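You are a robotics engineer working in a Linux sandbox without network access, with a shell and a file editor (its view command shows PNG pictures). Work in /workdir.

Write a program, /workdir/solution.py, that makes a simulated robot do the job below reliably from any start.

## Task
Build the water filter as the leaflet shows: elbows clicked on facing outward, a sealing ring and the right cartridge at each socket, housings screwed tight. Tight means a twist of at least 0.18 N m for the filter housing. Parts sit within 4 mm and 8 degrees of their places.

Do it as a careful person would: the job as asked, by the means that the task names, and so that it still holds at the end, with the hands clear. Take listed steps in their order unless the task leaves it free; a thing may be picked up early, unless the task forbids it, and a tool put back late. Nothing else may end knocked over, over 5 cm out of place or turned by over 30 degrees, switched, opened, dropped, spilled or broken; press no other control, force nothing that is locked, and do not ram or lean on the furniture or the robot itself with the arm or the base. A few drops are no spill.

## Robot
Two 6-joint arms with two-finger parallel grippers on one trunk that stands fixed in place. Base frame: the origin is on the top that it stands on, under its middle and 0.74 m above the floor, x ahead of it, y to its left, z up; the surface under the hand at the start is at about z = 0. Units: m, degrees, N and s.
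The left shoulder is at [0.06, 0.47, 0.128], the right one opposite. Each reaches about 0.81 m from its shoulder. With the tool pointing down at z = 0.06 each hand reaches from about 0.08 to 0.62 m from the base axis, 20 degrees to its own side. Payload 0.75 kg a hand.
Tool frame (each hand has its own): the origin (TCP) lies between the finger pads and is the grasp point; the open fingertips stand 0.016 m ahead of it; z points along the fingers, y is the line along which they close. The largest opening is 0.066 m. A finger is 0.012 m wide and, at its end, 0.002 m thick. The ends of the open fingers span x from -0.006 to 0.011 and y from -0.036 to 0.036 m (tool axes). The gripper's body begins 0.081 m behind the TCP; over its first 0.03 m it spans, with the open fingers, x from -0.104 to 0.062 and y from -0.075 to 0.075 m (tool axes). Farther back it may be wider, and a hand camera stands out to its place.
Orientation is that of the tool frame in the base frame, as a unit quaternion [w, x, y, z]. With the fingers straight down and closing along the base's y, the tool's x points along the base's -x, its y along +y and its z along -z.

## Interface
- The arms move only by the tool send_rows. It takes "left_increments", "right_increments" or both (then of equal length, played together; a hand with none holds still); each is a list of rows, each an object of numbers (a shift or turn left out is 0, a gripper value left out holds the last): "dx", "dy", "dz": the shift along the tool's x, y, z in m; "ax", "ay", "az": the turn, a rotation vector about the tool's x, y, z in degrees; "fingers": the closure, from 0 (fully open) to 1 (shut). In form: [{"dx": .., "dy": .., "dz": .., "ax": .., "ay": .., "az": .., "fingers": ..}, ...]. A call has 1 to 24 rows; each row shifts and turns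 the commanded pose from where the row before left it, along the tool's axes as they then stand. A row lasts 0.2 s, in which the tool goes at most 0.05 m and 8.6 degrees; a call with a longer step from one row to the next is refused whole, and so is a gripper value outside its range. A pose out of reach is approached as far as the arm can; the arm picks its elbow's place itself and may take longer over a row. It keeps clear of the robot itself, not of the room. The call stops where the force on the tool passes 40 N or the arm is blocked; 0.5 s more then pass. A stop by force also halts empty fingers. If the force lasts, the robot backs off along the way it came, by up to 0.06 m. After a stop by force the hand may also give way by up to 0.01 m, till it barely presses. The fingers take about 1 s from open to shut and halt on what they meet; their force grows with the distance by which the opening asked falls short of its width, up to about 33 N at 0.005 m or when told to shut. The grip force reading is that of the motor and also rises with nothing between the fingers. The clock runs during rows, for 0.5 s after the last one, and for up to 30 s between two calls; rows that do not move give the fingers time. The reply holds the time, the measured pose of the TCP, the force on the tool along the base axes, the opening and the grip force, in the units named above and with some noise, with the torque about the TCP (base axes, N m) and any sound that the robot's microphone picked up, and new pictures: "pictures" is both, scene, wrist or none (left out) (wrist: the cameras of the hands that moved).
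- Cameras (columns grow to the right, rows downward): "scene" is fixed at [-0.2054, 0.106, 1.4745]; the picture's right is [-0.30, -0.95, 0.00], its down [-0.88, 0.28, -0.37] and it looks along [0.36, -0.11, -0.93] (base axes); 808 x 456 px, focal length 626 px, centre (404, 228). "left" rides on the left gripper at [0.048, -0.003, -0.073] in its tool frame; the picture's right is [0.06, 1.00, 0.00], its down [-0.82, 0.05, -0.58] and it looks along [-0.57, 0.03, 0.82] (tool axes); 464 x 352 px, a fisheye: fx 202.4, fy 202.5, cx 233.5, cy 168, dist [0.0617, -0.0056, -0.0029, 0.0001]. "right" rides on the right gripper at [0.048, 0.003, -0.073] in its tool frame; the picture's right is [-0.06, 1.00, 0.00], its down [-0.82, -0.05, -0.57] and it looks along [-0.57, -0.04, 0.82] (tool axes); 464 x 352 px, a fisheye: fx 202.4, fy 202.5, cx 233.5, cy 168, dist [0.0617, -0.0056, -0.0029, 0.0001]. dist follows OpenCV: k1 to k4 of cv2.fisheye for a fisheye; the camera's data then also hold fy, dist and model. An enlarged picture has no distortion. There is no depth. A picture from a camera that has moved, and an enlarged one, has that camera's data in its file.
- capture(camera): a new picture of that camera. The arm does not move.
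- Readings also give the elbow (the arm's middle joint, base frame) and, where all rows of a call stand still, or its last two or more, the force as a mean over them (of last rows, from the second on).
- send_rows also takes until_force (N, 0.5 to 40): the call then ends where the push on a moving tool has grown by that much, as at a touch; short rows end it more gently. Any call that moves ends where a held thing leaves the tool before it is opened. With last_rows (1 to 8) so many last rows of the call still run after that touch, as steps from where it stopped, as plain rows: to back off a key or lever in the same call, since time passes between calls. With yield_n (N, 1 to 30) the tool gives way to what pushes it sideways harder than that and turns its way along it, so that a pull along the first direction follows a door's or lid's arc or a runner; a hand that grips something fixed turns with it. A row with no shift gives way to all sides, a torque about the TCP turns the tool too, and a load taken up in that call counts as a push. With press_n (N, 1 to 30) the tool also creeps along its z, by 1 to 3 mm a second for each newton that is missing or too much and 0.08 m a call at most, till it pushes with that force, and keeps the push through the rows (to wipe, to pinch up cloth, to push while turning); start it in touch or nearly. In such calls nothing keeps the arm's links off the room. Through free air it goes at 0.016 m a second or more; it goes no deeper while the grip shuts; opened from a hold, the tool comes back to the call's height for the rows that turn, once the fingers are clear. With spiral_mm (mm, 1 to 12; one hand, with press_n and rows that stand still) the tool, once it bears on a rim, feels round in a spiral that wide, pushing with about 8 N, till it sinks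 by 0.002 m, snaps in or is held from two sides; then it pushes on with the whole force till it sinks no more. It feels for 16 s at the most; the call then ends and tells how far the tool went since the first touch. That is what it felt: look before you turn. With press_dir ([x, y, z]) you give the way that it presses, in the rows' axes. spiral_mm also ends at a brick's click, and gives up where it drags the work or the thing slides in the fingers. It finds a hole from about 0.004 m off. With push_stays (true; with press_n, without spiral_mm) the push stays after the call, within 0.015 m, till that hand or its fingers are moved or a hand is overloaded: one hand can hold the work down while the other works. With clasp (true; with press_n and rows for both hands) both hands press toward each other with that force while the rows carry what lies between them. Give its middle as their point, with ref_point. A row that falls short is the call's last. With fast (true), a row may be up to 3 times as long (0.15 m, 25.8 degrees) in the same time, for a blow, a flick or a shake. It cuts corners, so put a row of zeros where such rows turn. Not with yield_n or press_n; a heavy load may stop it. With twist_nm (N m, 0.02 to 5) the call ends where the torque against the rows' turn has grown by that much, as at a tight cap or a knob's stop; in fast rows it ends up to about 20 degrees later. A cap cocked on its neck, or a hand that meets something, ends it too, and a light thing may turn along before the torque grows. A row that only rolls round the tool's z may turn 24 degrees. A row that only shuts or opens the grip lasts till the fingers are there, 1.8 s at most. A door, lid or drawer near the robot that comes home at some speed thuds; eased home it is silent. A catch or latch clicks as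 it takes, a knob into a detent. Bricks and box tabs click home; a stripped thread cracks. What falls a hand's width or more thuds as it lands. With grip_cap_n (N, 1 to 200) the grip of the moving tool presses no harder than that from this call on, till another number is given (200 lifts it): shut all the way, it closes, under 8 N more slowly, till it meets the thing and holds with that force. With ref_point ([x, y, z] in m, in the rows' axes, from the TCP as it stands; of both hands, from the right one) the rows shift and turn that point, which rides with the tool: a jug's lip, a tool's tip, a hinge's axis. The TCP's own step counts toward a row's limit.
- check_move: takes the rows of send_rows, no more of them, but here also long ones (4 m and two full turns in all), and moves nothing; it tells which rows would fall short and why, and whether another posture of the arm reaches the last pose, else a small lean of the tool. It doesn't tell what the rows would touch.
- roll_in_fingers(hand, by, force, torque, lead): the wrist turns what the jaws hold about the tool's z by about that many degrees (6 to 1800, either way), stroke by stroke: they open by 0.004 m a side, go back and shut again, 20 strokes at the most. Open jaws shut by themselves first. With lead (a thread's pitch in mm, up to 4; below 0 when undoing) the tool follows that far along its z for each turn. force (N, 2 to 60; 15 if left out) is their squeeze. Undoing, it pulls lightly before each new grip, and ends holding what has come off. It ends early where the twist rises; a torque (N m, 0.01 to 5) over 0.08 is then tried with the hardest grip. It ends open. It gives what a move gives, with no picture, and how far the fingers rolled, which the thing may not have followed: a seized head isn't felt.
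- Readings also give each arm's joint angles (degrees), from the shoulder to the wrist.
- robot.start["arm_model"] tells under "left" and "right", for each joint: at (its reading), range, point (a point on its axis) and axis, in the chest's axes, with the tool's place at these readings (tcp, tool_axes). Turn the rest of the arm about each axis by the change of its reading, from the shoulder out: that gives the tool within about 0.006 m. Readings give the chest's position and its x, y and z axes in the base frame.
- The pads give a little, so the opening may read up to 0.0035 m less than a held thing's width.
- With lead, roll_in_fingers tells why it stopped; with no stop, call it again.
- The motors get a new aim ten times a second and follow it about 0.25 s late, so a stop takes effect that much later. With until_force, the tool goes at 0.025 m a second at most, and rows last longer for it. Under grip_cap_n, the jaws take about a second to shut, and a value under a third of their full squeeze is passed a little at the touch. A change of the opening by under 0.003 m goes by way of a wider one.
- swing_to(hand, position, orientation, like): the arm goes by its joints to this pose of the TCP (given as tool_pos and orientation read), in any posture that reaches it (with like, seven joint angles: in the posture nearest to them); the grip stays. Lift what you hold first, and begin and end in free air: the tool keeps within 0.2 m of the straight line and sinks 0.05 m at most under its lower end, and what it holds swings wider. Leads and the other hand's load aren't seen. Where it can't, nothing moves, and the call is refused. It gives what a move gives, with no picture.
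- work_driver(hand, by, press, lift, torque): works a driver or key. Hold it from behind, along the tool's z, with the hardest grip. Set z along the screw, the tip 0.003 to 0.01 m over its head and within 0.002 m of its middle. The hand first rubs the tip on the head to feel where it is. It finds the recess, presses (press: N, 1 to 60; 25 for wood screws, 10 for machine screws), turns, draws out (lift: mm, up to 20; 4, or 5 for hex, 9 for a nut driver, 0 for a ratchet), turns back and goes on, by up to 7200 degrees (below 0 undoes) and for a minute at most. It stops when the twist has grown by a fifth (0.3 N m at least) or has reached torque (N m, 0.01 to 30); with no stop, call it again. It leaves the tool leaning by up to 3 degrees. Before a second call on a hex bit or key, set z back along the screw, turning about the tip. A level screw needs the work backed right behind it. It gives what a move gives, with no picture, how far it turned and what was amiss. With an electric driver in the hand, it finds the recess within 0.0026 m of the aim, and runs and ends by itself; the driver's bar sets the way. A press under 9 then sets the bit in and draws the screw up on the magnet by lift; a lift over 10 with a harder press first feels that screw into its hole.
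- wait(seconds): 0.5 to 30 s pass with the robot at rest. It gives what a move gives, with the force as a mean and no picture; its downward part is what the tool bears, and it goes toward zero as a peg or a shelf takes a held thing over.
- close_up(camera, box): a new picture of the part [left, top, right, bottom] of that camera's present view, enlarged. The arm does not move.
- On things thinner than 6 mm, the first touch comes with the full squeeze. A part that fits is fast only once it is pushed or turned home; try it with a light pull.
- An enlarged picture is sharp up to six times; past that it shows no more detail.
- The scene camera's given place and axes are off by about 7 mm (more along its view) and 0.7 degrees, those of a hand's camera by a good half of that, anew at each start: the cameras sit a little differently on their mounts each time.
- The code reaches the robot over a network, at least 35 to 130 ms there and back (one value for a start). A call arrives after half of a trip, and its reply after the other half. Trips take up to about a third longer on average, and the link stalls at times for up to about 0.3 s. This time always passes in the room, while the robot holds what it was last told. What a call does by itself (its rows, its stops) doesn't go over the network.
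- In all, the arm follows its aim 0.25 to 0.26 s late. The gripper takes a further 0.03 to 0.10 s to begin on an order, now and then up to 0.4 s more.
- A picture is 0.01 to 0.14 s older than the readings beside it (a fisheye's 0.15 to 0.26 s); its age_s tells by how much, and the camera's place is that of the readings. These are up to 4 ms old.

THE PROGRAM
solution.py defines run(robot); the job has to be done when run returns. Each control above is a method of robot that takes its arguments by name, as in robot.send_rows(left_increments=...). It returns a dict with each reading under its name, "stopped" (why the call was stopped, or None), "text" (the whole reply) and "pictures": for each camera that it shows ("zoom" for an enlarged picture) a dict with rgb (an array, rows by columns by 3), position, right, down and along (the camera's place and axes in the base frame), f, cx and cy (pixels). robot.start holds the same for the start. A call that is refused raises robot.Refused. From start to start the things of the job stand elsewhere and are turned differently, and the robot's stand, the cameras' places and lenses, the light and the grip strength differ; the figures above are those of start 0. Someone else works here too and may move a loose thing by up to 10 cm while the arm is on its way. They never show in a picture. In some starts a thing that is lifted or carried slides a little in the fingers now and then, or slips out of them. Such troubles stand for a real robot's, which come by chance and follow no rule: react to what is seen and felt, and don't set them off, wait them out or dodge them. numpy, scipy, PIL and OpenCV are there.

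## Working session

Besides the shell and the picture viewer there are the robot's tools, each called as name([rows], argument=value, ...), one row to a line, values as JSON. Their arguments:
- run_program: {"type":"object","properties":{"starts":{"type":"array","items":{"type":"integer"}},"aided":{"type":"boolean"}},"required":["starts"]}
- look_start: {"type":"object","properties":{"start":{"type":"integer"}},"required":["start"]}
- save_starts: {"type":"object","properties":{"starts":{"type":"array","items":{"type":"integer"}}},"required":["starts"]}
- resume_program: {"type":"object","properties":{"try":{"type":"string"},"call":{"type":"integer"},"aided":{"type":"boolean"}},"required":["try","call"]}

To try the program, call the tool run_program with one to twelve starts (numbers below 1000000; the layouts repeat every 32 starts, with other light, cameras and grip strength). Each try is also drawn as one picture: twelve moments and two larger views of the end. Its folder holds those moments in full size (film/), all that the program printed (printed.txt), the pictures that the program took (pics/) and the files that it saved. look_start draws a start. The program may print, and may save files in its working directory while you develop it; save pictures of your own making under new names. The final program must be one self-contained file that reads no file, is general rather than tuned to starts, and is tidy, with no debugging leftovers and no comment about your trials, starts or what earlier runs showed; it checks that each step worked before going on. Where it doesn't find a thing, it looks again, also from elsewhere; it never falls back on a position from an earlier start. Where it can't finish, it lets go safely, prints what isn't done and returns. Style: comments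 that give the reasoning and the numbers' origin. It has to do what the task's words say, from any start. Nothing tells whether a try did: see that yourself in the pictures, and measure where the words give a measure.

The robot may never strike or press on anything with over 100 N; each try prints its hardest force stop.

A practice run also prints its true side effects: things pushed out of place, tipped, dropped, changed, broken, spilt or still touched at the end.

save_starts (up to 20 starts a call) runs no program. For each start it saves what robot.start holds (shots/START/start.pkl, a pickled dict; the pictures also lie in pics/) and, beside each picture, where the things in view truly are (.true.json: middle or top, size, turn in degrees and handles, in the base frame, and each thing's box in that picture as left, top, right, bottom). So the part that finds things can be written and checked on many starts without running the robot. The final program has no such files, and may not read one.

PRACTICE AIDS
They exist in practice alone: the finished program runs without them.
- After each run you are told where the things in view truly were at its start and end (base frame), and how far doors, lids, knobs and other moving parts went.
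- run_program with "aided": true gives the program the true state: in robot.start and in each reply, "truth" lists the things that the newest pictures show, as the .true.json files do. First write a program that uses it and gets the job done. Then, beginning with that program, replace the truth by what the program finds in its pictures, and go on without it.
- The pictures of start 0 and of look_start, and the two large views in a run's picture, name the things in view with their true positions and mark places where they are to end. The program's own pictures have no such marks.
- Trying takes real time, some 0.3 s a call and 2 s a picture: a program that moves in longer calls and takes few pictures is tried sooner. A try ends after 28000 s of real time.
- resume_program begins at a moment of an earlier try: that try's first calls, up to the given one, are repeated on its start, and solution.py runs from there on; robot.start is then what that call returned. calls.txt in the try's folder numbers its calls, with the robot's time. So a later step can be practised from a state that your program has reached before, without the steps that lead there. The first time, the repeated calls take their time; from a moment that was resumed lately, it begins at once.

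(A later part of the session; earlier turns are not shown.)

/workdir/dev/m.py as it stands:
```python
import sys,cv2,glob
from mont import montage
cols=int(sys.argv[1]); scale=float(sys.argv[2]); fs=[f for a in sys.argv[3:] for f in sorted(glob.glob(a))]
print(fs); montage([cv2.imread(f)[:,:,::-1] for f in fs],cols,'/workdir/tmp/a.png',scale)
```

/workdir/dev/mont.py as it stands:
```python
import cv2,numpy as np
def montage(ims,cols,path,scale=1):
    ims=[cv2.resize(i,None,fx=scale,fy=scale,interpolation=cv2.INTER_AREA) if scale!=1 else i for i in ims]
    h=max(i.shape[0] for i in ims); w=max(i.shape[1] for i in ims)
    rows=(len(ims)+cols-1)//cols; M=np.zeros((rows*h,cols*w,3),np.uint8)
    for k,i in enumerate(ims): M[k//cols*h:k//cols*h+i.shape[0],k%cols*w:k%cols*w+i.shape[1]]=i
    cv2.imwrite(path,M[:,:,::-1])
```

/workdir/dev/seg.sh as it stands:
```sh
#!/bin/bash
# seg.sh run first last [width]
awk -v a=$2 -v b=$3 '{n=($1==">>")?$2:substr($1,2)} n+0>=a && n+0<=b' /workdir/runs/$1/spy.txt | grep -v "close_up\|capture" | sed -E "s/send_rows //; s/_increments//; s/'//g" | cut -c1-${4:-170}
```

```bash
cd /workdir/dev; ./seg.sh 035_start33 125 172 165; ./seg.sh 035_start33 340 352 165
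```

```text
#125 t=233.4 {left: 7} [0.1513, 0.0847, 0.0579] F[1.0, -0.3, -2.3] M[-0.03, -0.04, -0.01] w=0.032 
>> 126 held True sup 1.00 n106 tool-in-part [-0.1 -0.3  0.9] [-0.8  0.   0.3] w 0.032 foot [ 1.4 -1.2 41. ]mm [-5.4  3.6 -0.6]deg
#127 t=239.4 {left: 24} [0.2551, 0.0266, 0.0932] F[3.4, -4.1, -0.9] M[0.04, 0.1, -0.05] w=0.032 
#128 t=243.2 {left: 16} [0.3293, 0.0038, 0.1499] F[2.8, -4.2, -0.2] M[0.07, 0.03, -0.08] w=0.032 
>> 129 base sup 0.99 n184 [-1.  -2.4  1.2]mm [-0.1  0.2 -0.1]deg local [-0.7 -1.   1.2]mm [-0.1  0.2 -0. ]deg
>> 130 held True sup 0.83 n91 tool-in-part [ 3.2 -0.5 -2.3] [ -0.8 -11.9   2. ] w 0.032 foot [201.3 -93.7 103.7]mm [-68.2 -83.7 -55.6]deg
#131 t=245.3 {left: 5} [0.3254, -0.0018, 0.0949] F[-2.3, 3.2, 0.0] M[-0.08, -0.04, 0.08] w=0.032 
>> 132 held True sup 0.83 n90 tool-in-part [-0.6  0.2  0.7] [ 0.3  2.5 -0.6] w 0.032 foot [196.9 -89.6  47.5]mm [-61.7 -70.8 -64.1]deg
>> 133 base sup 0.99 n211 [-0.3 -0.9  0.2]mm [-0.1  0.   0.1]deg local [-0.2 -0.5  0.2]mm [-0.1  0.   0. ]deg
#134 t=247.5 {left: 5} [0.3267, -0.0041, 0.0897] F[2.0, -4.7, 0.1] M[0.05, 0.02, -0.07] w=0.032 
>> 134 lower 21 (1) [ 0.4 -1.5 21.7]mm [-0.3 -0.1  0. ]deg F [ 2.  -4.7  0.1]
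>> 135 base sup 0.99 n194 [-0.  -0.6  0.2]mm [-0.  0.  0.]deg local [-0.  -0.3  0.2]mm [-0.  0.  0.]deg
>> 136 held True sup 0.83 n89 tool-in-part [ 0.2 -0.1 -0.1] [-0.5 -0.6  0.3] w 0.032 foot [ 0.6 -1.8 21.6]mm [-0.8 -0.5  0.6]deg
#137 t=249.3 {left: 3} [0.326, -0.003, 0.0841] F[-2.7, 4.1, -0.2] M[-0.12, -0.09, 0.02] w=0.032 
#138 t=250.4 {left: 2} [0.3275, -0.0037, 0.0868] F[0.3, -0.2, -2.0] M[0.03, -0.01, 0.02] w=0.032 
#139 t=251.4 {left: 2} [0.3274, -0.0023, 0.0846] F[2.7, -4.2, -0.2] M[0.08, 0.11, -0.03] w=0.032 
#140 t=252.4 {left: 2} [0.3269, -0.0025, 0.085] F[-0.6, -0.7, -1.0] M[-0.07, -0.1, 0.02] w=0.032 
#141 t=253.4 {left: 2} [0.3249, -0.0038, 0.0851] F[1.2, -0.4, -2.7] M[-0.06, -0.02, 0.0] w=0.032 
#142 t=254.7 {left: 3} [0.3275, -0.0031, 0.0828] F[-1.7, 1.4, 0.8] M[-0.07, -0.13, 0.01] w=0.032 
#143 t=255.9 {left: 3} [0.3272, -0.0026, 0.0807] F[0.6, 1.4, 5.2] M[-0.01, 0.11, -0.04] w=0.032 
#144 t=257.1 {left: 3} [0.3276, -0.0037, 0.0803] F[-0.6, 0.9, 4.9] M[0.07, 0.08, -0.02] w=0.032 
#145 t=258.3 {left: 3} [0.3276, -0.0043, 0.08] F[0.7, 0.5, 5.7] M[0.01, 0.06, -0.05] w=0.032 
#146 t=259.5 {left: 3} [0.3272, -0.0046, 0.0798] F[0.3, -1.3, 6.6] M[-0.24, -0.12, 0.06] w=0.032 
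>> 146 lower 9 (5) [ 0.5 -1.8 11.7]mm [-0.3 -0.2 -0.1]deg F [ 0.3 -1.3  6.6]
>> 147 held True sup 0.84 n91 tool-in-part [ 0.3 -0.1 -0.1] [-0.2 -1.   0.1] w 0.032 foot [ 0.6 -2.1 11.6]mm [-1.2 -0.5  0.1]deg
#148 t=264.0 {left: 4, press_n: 13, spiral_mm: 3} [0.3266, -0.0069, 0.0665] F[-0.1, 0.1, 3.5] M[0.07, 0.09, -0.07] w=0.0317 the left tool went since the first touch:
>> 149 held True sup 0.93 n95 tool-in-part [-0.   0.2  0.5] [ 0.8 -0.1 -1.3] w 0.0317 foot [-0.7 -3.4 -1.1]mm [-0.3  0.3 -2. ]deg
#150 t=266.7 {left: 10, press_n: 13} [0.3275, -0.0071, 0.0658] F[-5.8, 11.5, 13.5] M[0.12, 0.24, -0.14] w=0.0317 
#151 t=269.3 {left: 10, press_n: 17} [0.328, -0.0077, 0.0658] F[-6.9, 12.7, 16.9] M[0.11, 0.33, -0.18] w=0.0317 
#152 t=271.9 {left: 10, press_n: 21} [0.3283, -0.009, 0.0654] F[-8.5, 16.6, 22.2] M[0.12, 0.36, -0.19] w=0.0317 
>> 152 TROUBLE the blue elbow did not click
>> 152 RECOVER
#153 t=273.9 {left: 7} [0.3235, -0.0025, 0.0702] F[2.3, -5.6, -4.3] M[-0.2, -0.11, 0.04] w=0.0321 
#154 t=283.3 {left: 24} [0.2097, 0.0663, 0.188] F[1.9, -4.5, 0.2] M[0.09, 0.03, 0.01] w=0.0321 
#155 t=288.7 {left: 24} [0.1355, 0.1059, 0.1118] F[-0.1, 0.3, 1.3] M[0.11, -0.02, 0.05] w=0.0321 
#156 t=289.9 {left: 3} [0.1299, 0.1003, 0.0727] F[-0.1, 0.5, 0.6] M[0.1, 0.01, 0.09] w=0.0321 
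>> 157 held True sup 0.96 n97 tool-in-part [ 0.1 -0.3  1. ] [-0.8  0.8  1.9] w 0.0321 foot [-182.   98.   15.]mm [ 0.3  0.  37.5]deg
#158 t=291.7 {left: 4} [0.1283, 0.0968, 0.0417] F[-0.2, -0.3, 1.1] M[0.09, -0.03, 0.07] w=0.0321 
>> 159 held True sup 0.99 n97 tool-in-part [ 0.  -0.   0.1] [ 0.1 -0.4  0.5] w 0.0321 foot [-183.9   92.7  -15.3]mm [-0.2  0.2 36.6]deg
#160 t=293.2 {left: 4} [0.1294, 0.0978, 0.0375] F[0.0, -1.3, 1.7] M[0.09, -0.01, 0.05] w=0.0321 
#161 t=294.6 {left: 4} [0.1296, 0.0983, 0.0325] F[0.1, -0.7, 0.9] M[0.1, -0.02, 0.05] w=0.0321 
#162 t=295.9 {left: 3} [0.1291, 0.098, 0.0313] F[-0.2, 2.2, 8.9] M[0.08, -0.03, 0.09] w=0.0321 
>> 162 lower 2 (3) [ 0.4 -0.5  4.6]mm [-0.3  0.  -0.2]deg F [-0.2  2.2  8.9]
#163 t=297.7 {left: 6, press_n: 2} [0.1291, 0.098, 0.0314] F[0.4, -0.7, 3.7] M[-0.15, 0.0, -0.04] w=0.0321 
#164 t=298.9 {left: 2, grip_cap_n: 200} [0.1286, 0.1001, 0.0303] F[0.1, -1.0, -1.0] M[-0.09, 0.04, -0.07] w=0.0439 
#165 t=300.5 {left: 5} [0.1215, 0.1052, 0.0507] F[0.6, -3.4, -1.6] M[-0.13, 0.0, -0.07] w=0.0439 
#166 t=302.3 {left: 6} [0.108, 0.1181, 0.0782] F[0.3, -2.5, -2.2] M[-0.04, -0.05, -0.07] w=0.0439 
>> 167 see True sup 0.82 n119 [-0.3  1.6  4.1]mm [-2.1 -1.3  0. ]deg
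#168 t=304.0 {left: 2, grip_cap_n: 200} [0.1084, 0.1186, 0.0783] F[-0.2, -1.8, -1.4] M[-0.05, 0.05, -0.02] w=0.0661 
#169 t=305.4 {right: 2, grip_cap_n: 200} [0.2479, -0.407, 0.2947] F[-0.6, 0.6, -0.5] M[0.02, -0.04, -0.05] w=0.066 
#170 t=306.4 {right: 2, grip_cap_n: 200} [0.2479, -0.407, 0.2948] F[-0.4, -0.4, -0.7] M[0.06, -0.05, -0.01] w=0.066 
#171 t=312.0 {left: 24} [0.2731, 0.3274, 0.2716] F[0.5, -1.0, -1.9] M[0.0, -0.12, 0.0] w=0.0661 
#172 t=314.4 {left: 9} [0.2623, 0.4022, 0.2949] F[0.5, -0.2, -1.9] M[-0.02, -0.1, 0.0] w=0.0661 
#340 t=646.0 {left: 6, press_n: 2} [0.1459, 0.0928, 0.0327] F[1.2, 0.4, 4.0] M[0.01, 0.04, -0.07] w=0.0319 
#341 t=647.2 {left: 2, grip_cap_n: 200} [0.1455, 0.0938, 0.0306] F[-1.2, 0.7, 1.5] M[0.01, -0.02, 0.03] w=0.0441 
#342 t=648.8 {left: 5} [0.1565, 0.1037, 0.0442] F[-0.4, 0.4, -3.2] M[-0.01, -0.11, 0.09] w=0.0441 
#343 t=650.6 {left: 6} [0.1774, 0.12, 0.066] F[-0.6, -0.3, -3.2] M[0.0, -0.08, 0.1] w=0.0441 
>> 344 see True sup 1.00 n165 [0.7 0.7 2.4]mm [ 1.1 -1.3  0.1]deg
>> 344 PLAN green elbow [140.1  87.3  19.4] tilt 2 cost 2.5 right lean 10 grip 10 [-4.5 -1.  29.8]  1s
#345 t=656.9 {left: 24} [0.2573, 0.4037, 0.2977] F[1.0, 0.0, 0.6] M[-0.06, -0.13, -0.01] w=0.0441 
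#346 t=657.7 {left: 1} [0.2572, 0.4039, 0.2976] F[2.7, -0.3, 1.4] M[-0.05, -0.1, 0.01] w=0.0441 
#347 t=661.9 {right: 18} [0.1736, 0.058, 0.1821] F[-1.6, -6.0, -1.6] M[-0.13, 0.04, 0.03] w=0.0445 
>> 348 around gre 0.68/1.0 [-2.9  1.6 -0. ]
#349 t=663.3 {right: 2, grip_cap_n: 200} [0.1736, 0.0582, 0.1822] F[-1.8, -5.7, -1.4] M[-0.08, 0.03, 0.04] w=0.0445 
#350 t=665.1 {right: 6} [0.1604, 0.0696, 0.0903] F[1.9, 7.6, -0.6] M[-0.13, 0.01, 0.03] w=0.0445 
>> 351 see False sup 0.08 n11 [0. 0. 0.]mm [0. 0. 0.]deg
>> 351 TROUBLE the green elbow is not where it was
>> 351 RECOVER
#352 t=667.1 {left: 2, grip_cap_n: 200} [0.2562, 0.405, 0.2973] F[1.6, 0.5, 1.9] M[0.03, 0.11, 0.0] w=0.0658 
```

```bash
cd /workdir/dev; ./seg.sh 035_start44 83 112 165; ./seg.sh 035_start44 324 344 165
```

```text
#83 t=159.2 {right: 19} [0.1972, -0.2622, 0.1831] F[-0.3, -0.3, -1.5] M[0.05, -0.1, -0.07] w=0.0663 
>> 84 board right None
>> 84 around blu 0.53/1.0 [ 1.8  0.5 -0. ] fil 0.90/0.3 [1.7 2.  0. ] fil 0.00/0.0 [0. 0. 0.]
#85 t=161.2 {right: 2, grip_cap_n: 200} [0.1969, -0.2616, 0.1841] F[-0.6, 0.5, -1.5] M[-0.01, -0.1, -0.03] w=0.0439 
#86 t=163.0 {right: 6} [0.1914, -0.2438, 0.0867] F[-0.4, -0.3, 2.3] M[-0.08, 0.02, 0.04] w=0.0439 
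>> 87 see True sup 0.90 n142 [4.1 4.7 4.6]mm [-1.2 -1.1  1.3]deg
#88 t=165.2 {right: 6} [0.1882, -0.2369, 0.0599] F[-0.2, 0.2, 2.0] M[-0.05, 0.09, 0.04] w=0.0439 
#89 t=166.2 {right: 2} [0.1893, -0.2375, 0.0589] F[-0.3, -0.5, 0.6] M[-0.01, 0.08, 0.01] w=0.0439 
>> 90 see True sup 0.88 n138 [0.4 1.5 0.2]mm [-0.1  0.1  0.4]deg
#91 t=168.4 {right: 6} [0.1894, -0.2334, 0.0371] F[0.7, -0.9, 2.0] M[-0.09, 0.03, 0.03] w=0.0439 
#92 t=169.4 {right: 2} [0.1883, -0.2331, 0.0349] F[-0.2, 0.2, 1.9] M[-0.1, 0.05, 0.05] w=0.0439 
#93 t=170.9 {right: 2, grip_cap_n: 200} [0.1874, -0.2327, 0.0342] F[0.2, -0.5, 4.8] M[0.0, 0.02, -0.01] w=0.0175 
#94 t=172.9 {right: 7} [0.1892, -0.2317, 0.0763] F[0.9, 0.9, -2.3] M[0.01, -0.07, -0.02] w=0.0175 
>> 95 held True sup 0.92 n81 tool-in-part [ 0.8  0.8 -0.6] [-0.7  0.3 -2. ] w 0.0175 
#96 t=177.4 {right: 16} [0.233, -0.0193, 0.2184] F[-2.1, -6.4, -2.1] M[0.13, -0.07, 0.01] w=0.0175 
>> 97 base sup 1.00 n204 [-0.8  0.6 -0.3]mm [ 0.   0.1 -0. ]deg local [-0.5  0.2 -0.3]mm [ 0.   0.1 -0. ]deg
>> 99 held False sup 0.67 n60 x8 tool-in-part [0. 0. 0.] [0. 0. 0.] w 0.0175 
>> 99 TROUBLE the blue elbow was not seen in the hand
>> 99 RECOVER
#100 t=181.0 {left: 2, grip_cap_n: 200} [0.2634, 0.4127, 0.2998] F[0.2, 0.3, -0.4] M[-0.03, 0.0, 0.02] w=0.066 
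#101 t=182.0 {left: 2, grip_cap_n: 200} [0.2634, 0.4127, 0.2998] F[0.1, -0.7, 0.3] M[0.02, 0.01, -0.02] w=0.066 
#102 t=184.9 {right: 11} [0.1026, -0.2302, 0.068] F[0.2, 3.1, 0.1] M[-0.07, 0.01, -0.02] w=0.0175 
>> 103 held True sup 0.94 n83 tool-in-part [-0.1  0.  -0. ] [ 0.4  0.2 -0.5] w 0.0175 
#104 t=186.5 {right: 4} [0.1035, -0.2322, 0.0412] F[-0.7, -0.3, 1.8] M[-0.08, -0.01, -0.06] w=0.0175 
>> 105 held True sup 0.87 n78 tool-in-part [-0.2  0.1  0.4] [ 0.5 -0.2  0.1] w 0.0175 
#106 t=188.3 {right: 4} [0.1038, -0.2343, 0.0361] F[-0.5, -0.8, 0.1] M[0.0, 0.01, 0.01] w=0.0175 
#107 t=189.7 {right: 4} [0.1034, -0.2326, 0.0328] F[0.3, 0.4, 1.3] M[-0.12, -0.04, 0.01] w=0.0175 
#108 t=191.2 {right: 4} [0.1038, -0.2327, 0.0308] F[-1.1, -3.3, 15.7] M[-0.12, 0.07, -0.03] w=0.0175 
>> 108 lower 2 (3) [0.1 1.2 5.4]mm [ 0.1 -0.1  0.1]deg F [-1.1 -3.3 15.7]
#109 t=193.0 {right: 6, press_n: 2} [0.1038, -0.2344, 0.0311] F[-0.2, -0.1, 1.1] M[-0.05, -0.02, -0.03] w=0.0175 
#110 t=194.4 {right: 2, grip_cap_n: 200} [0.1038, -0.2344, 0.0311] F[-0.2, 0.1, 0.6] M[-0.08, 0.0, 0.01] w=0.0435 
#111 t=196.0 {right: 5} [0.0996, -0.2343, 0.0509] F[0.3, 0.0, -3.8] M[0.12, -0.03, 0.0] w=0.0435 
#112 t=197.9 {right: 6} [0.0935, -0.2327, 0.084] F[0.0, 1.0, -1.1] M[0.1, 0.0, 0.0] w=0.0435 
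>> 324 see True sup 1.00 n76 [ 0.1  0.3 -2.1]mm [ 0.6 -0.3  0. ]deg
>> 324 SEATED sealing ring True
>> 324 STEP sealing ring t=575.4 real=966 cpu=114
>> 324 PLAN sealing ring [265.3 313.   22.6] tilt 1 cost 3.2 left lean 1 grip 0 [ 3.  0. 14.]  1s
#325 t=581.6 {left: 15} [0.263, 0.3186, 0.1872] F[0.2, 0.8, 0.6] M[0.05, 0.09, 0.02] w=0.066 
>> 326 board left [0.6 0.5 0.1]mm [ 0. -0.  0.]deg
>> 326 around sea 0.98/1.0 [ 0.6 -0.7  0.1] sed 0.98/0.6 [ 1.7 -2.   0. ] car 1.00/0.9 [ 0.6 -0.6 -0.1] mem 0.95/0.7 [ 0.5 -0.9  0. ]
#327 t=582.8 {left: 2, grip_cap_n: 200} [0.2629, 0.3186, 0.187] F[0.3, 0.0, 1.2] M[0.08, 0.07, 0.0] w=0.066 
#328 t=584.7 {left: 6} [0.2629, 0.3174, 0.0825] F[-0.2, 1.3, 1.2] M[0.0, -0.01, 0.02] w=0.066 
>> 329 see True sup 1.00 n164 [ 2.9 -3.1  4.8]mm [0.5 1.1 0. ]deg
#330 t=587.0 {left: 6} [0.2672, 0.3134, 0.0626] F[0.3, 0.3, 1.1] M[0.04, 0.11, 0.0] w=0.066 
#331 t=588.2 {left: 3} [0.2662, 0.3129, 0.0574] F[0.1, -0.6, 0.6] M[0.11, 0.07, -0.01] w=0.066 
>> 332 see True sup 1.00 n163 [ 1.  -0.9  0.1]mm [-0. -0. -0.]deg
#333 t=590.2 {left: 6} [0.2668, 0.3126, 0.0367] F[0.1, 0.4, 2.2] M[0.09, 0.07, -0.05] w=0.066 
#334 t=591.2 {left: 2} [0.2669, 0.314, 0.0318] F[-0.6, 0.1, 2.4] M[0.03, 0.07, 0.05] w=0.066 
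#335 t=592.6 {left: 2, grip_cap_n: 200} [0.2676, 0.3146, 0.0314] F[0.0, -1.1, 6.3] M[-0.1, 0.03, 0.03] w=0.0535 
#336 t=594.7 {left: 7} [0.267, 0.3128, 0.0722] F[0.8, 0.6, -1.7] M[-0.02, -0.09, -0.02] w=0.0535 
>> 337 held True sup 0.98 n131 tool-in-part [0.2 0.1 4.7] [10.1 -3.   0.1] w 0.0535 
>> 337 TROUBLE the sealing ring sits badly in the hand
>> 337 RECOVER
>> 337 TROUBLE the sealing ring sits badly in the hand
>> 337 RECOVER
>> 337 TROUBLE the sealing ring sits badly in the hand
>> 337 RECOVER
>> 337 TROUBLE the sealing ring sits badly in the hand
>> 337 RECOVER
>> 337 TROUBLE the sealing ring sits badly in the hand
>> 337 TROUBLE 5 attempts at a step have failed
>> 337 TROUBLE the sealing ring sits badly in the hand
#338 t=598.3 {left: 12, until_force: 6} [0.2653, 0.3124, 0.0316] F[-0.2, -0.3, 0.4] M[-0.1, -0.11, 0.01] w=0.0535 stopped in row 8 (left hand): the force on the tool
#339 t=599.6 {left: 2, grip_cap_n: 200} [0.2638, 0.3136, 0.0318] F[-0.4, 0.1, -0.3] M[-0.05, -0.11, 0.01] w=0.0658 
#340 t=601.2 {left: 5} [0.2634, 0.314, 0.0509] F[0.0, -0.8, -3.3] M[-0.07, -0.09, -0.02] w=0.0658 
#341 t=603.0 {left: 6} [0.2671, 0.3115, 0.0868] F[0.7, -0.6, -2.9] M[-0.03, -0.08, -0.01] w=0.0658 
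#342 t=606.8 {left: 15} [0.2586, 0.4116, 0.2929] F[0.4, 0.6, -1.8] M[0.0, -0.07, 0.0] w=0.0658 
#343 t=608.2 {right: 2, grip_cap_n: 200} [0.2441, -0.407, 0.2928] F[-1.4, 0.7, -0.5] M[0.01, -0.05, 0.03] w=0.0657 
#344 t=609.2 {right: 2, grip_cap_n: 200} [0.2441, -0.407, 0.2928] F[-1.5, 0.6, 0.5] M[-0.05, -0.03, 0.0] w=0.0657 
>> 344 END t=609.2 real=1006 cpu=118
```

```bash
cd /workdir/dev; R=../runs/035_start33; grep "^#148 " $R/spy.txt | cut -c130-600; python3 m.py 4 0.8 $R/o0399_inspect{0,1,2}.jpg $R/o0351_see.jpg $R/o0130_held.jpg $R/o0147_held.jpg $R/o0149_held.jpg ../runs/035_start44/o0099_held.jpg
```

```text
0.09, -0.07] w=0.0317 the left tool went since the first touch: [0.0002, -0.0018, -0.0129] | stopped in row 4 (left hand): it sank and bears again, or is held from two sides; the commanded pose is now the measured one
['../runs/035_start33/o0399_inspect0.jpg', '../runs/035_start33/o0399_inspect1.jpg', '../runs/035_start33/o0399_inspect2.jpg', '../runs/035_start33/o0351_see.jpg', '../runs/035_start33/o0130_held.jpg', '../runs/035_start33/o0147_held.jpg', '../runs/035_start33/o0149_held.jpg', '../runs/035_start44/o0099_held.jpg']
```

View /workdir/tmp/a.png

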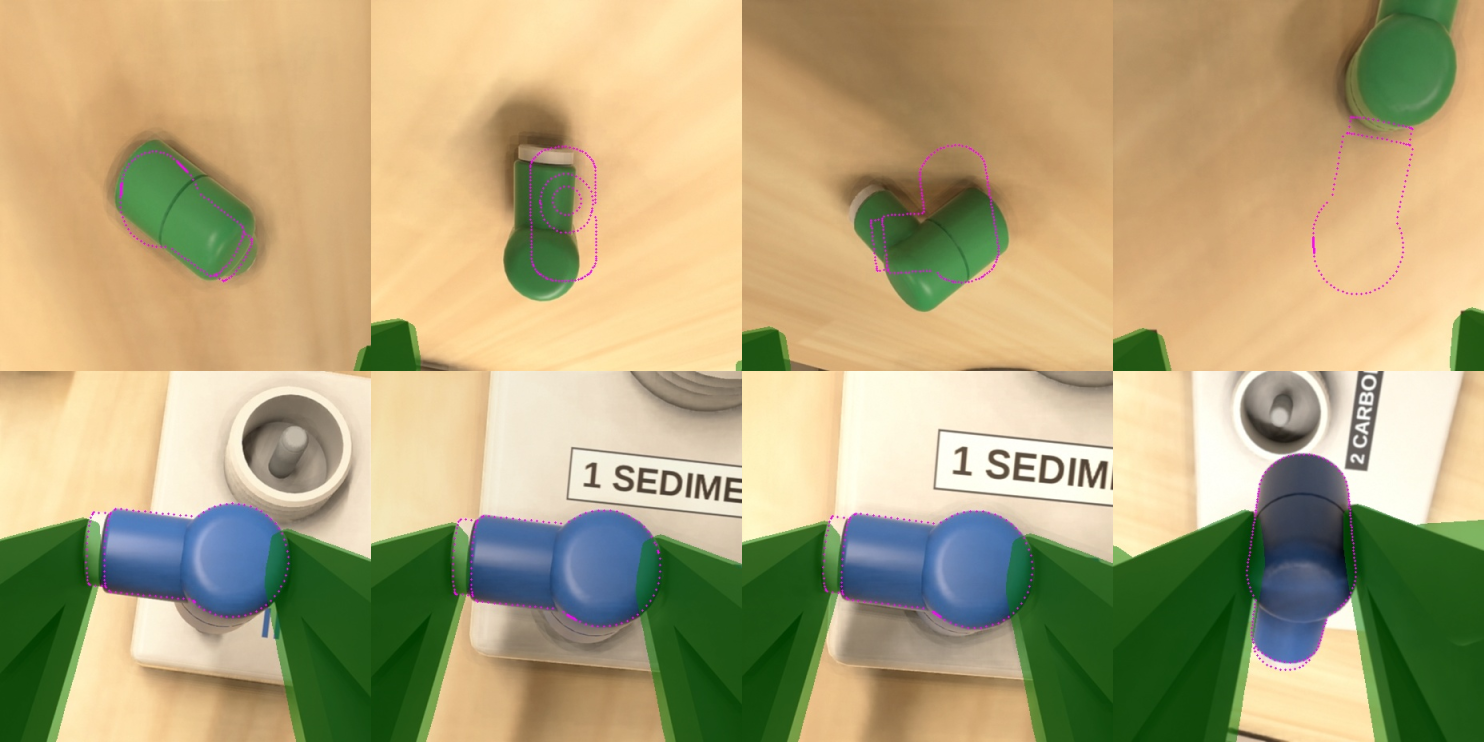

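```bash
cd /workdir; ls; wc -l src/*; ls runs | tail -12
```

```text
dev
old
pics
runs
shots
solution.py
src
start0
tmp
    11 src/00_head.py
   119 src/10_geometry.py
   316 src/20_vision.py
   411 src/30_shapes.py
   399 src/40_arm.py
   177 src/50_room.py
   200 src/60_find.py
   269 src/70_bench.py
   143 src/75_plan.py
   211 src/80_handle.py
   177 src/85_fit.py
   133 src/90_job.py
  2566 total
029_start0
029_start7
030_start11
030_start4
031_start4
032_start4
033_start4
034_start0
035_start33
035_start34
035_start40
035_start44
```

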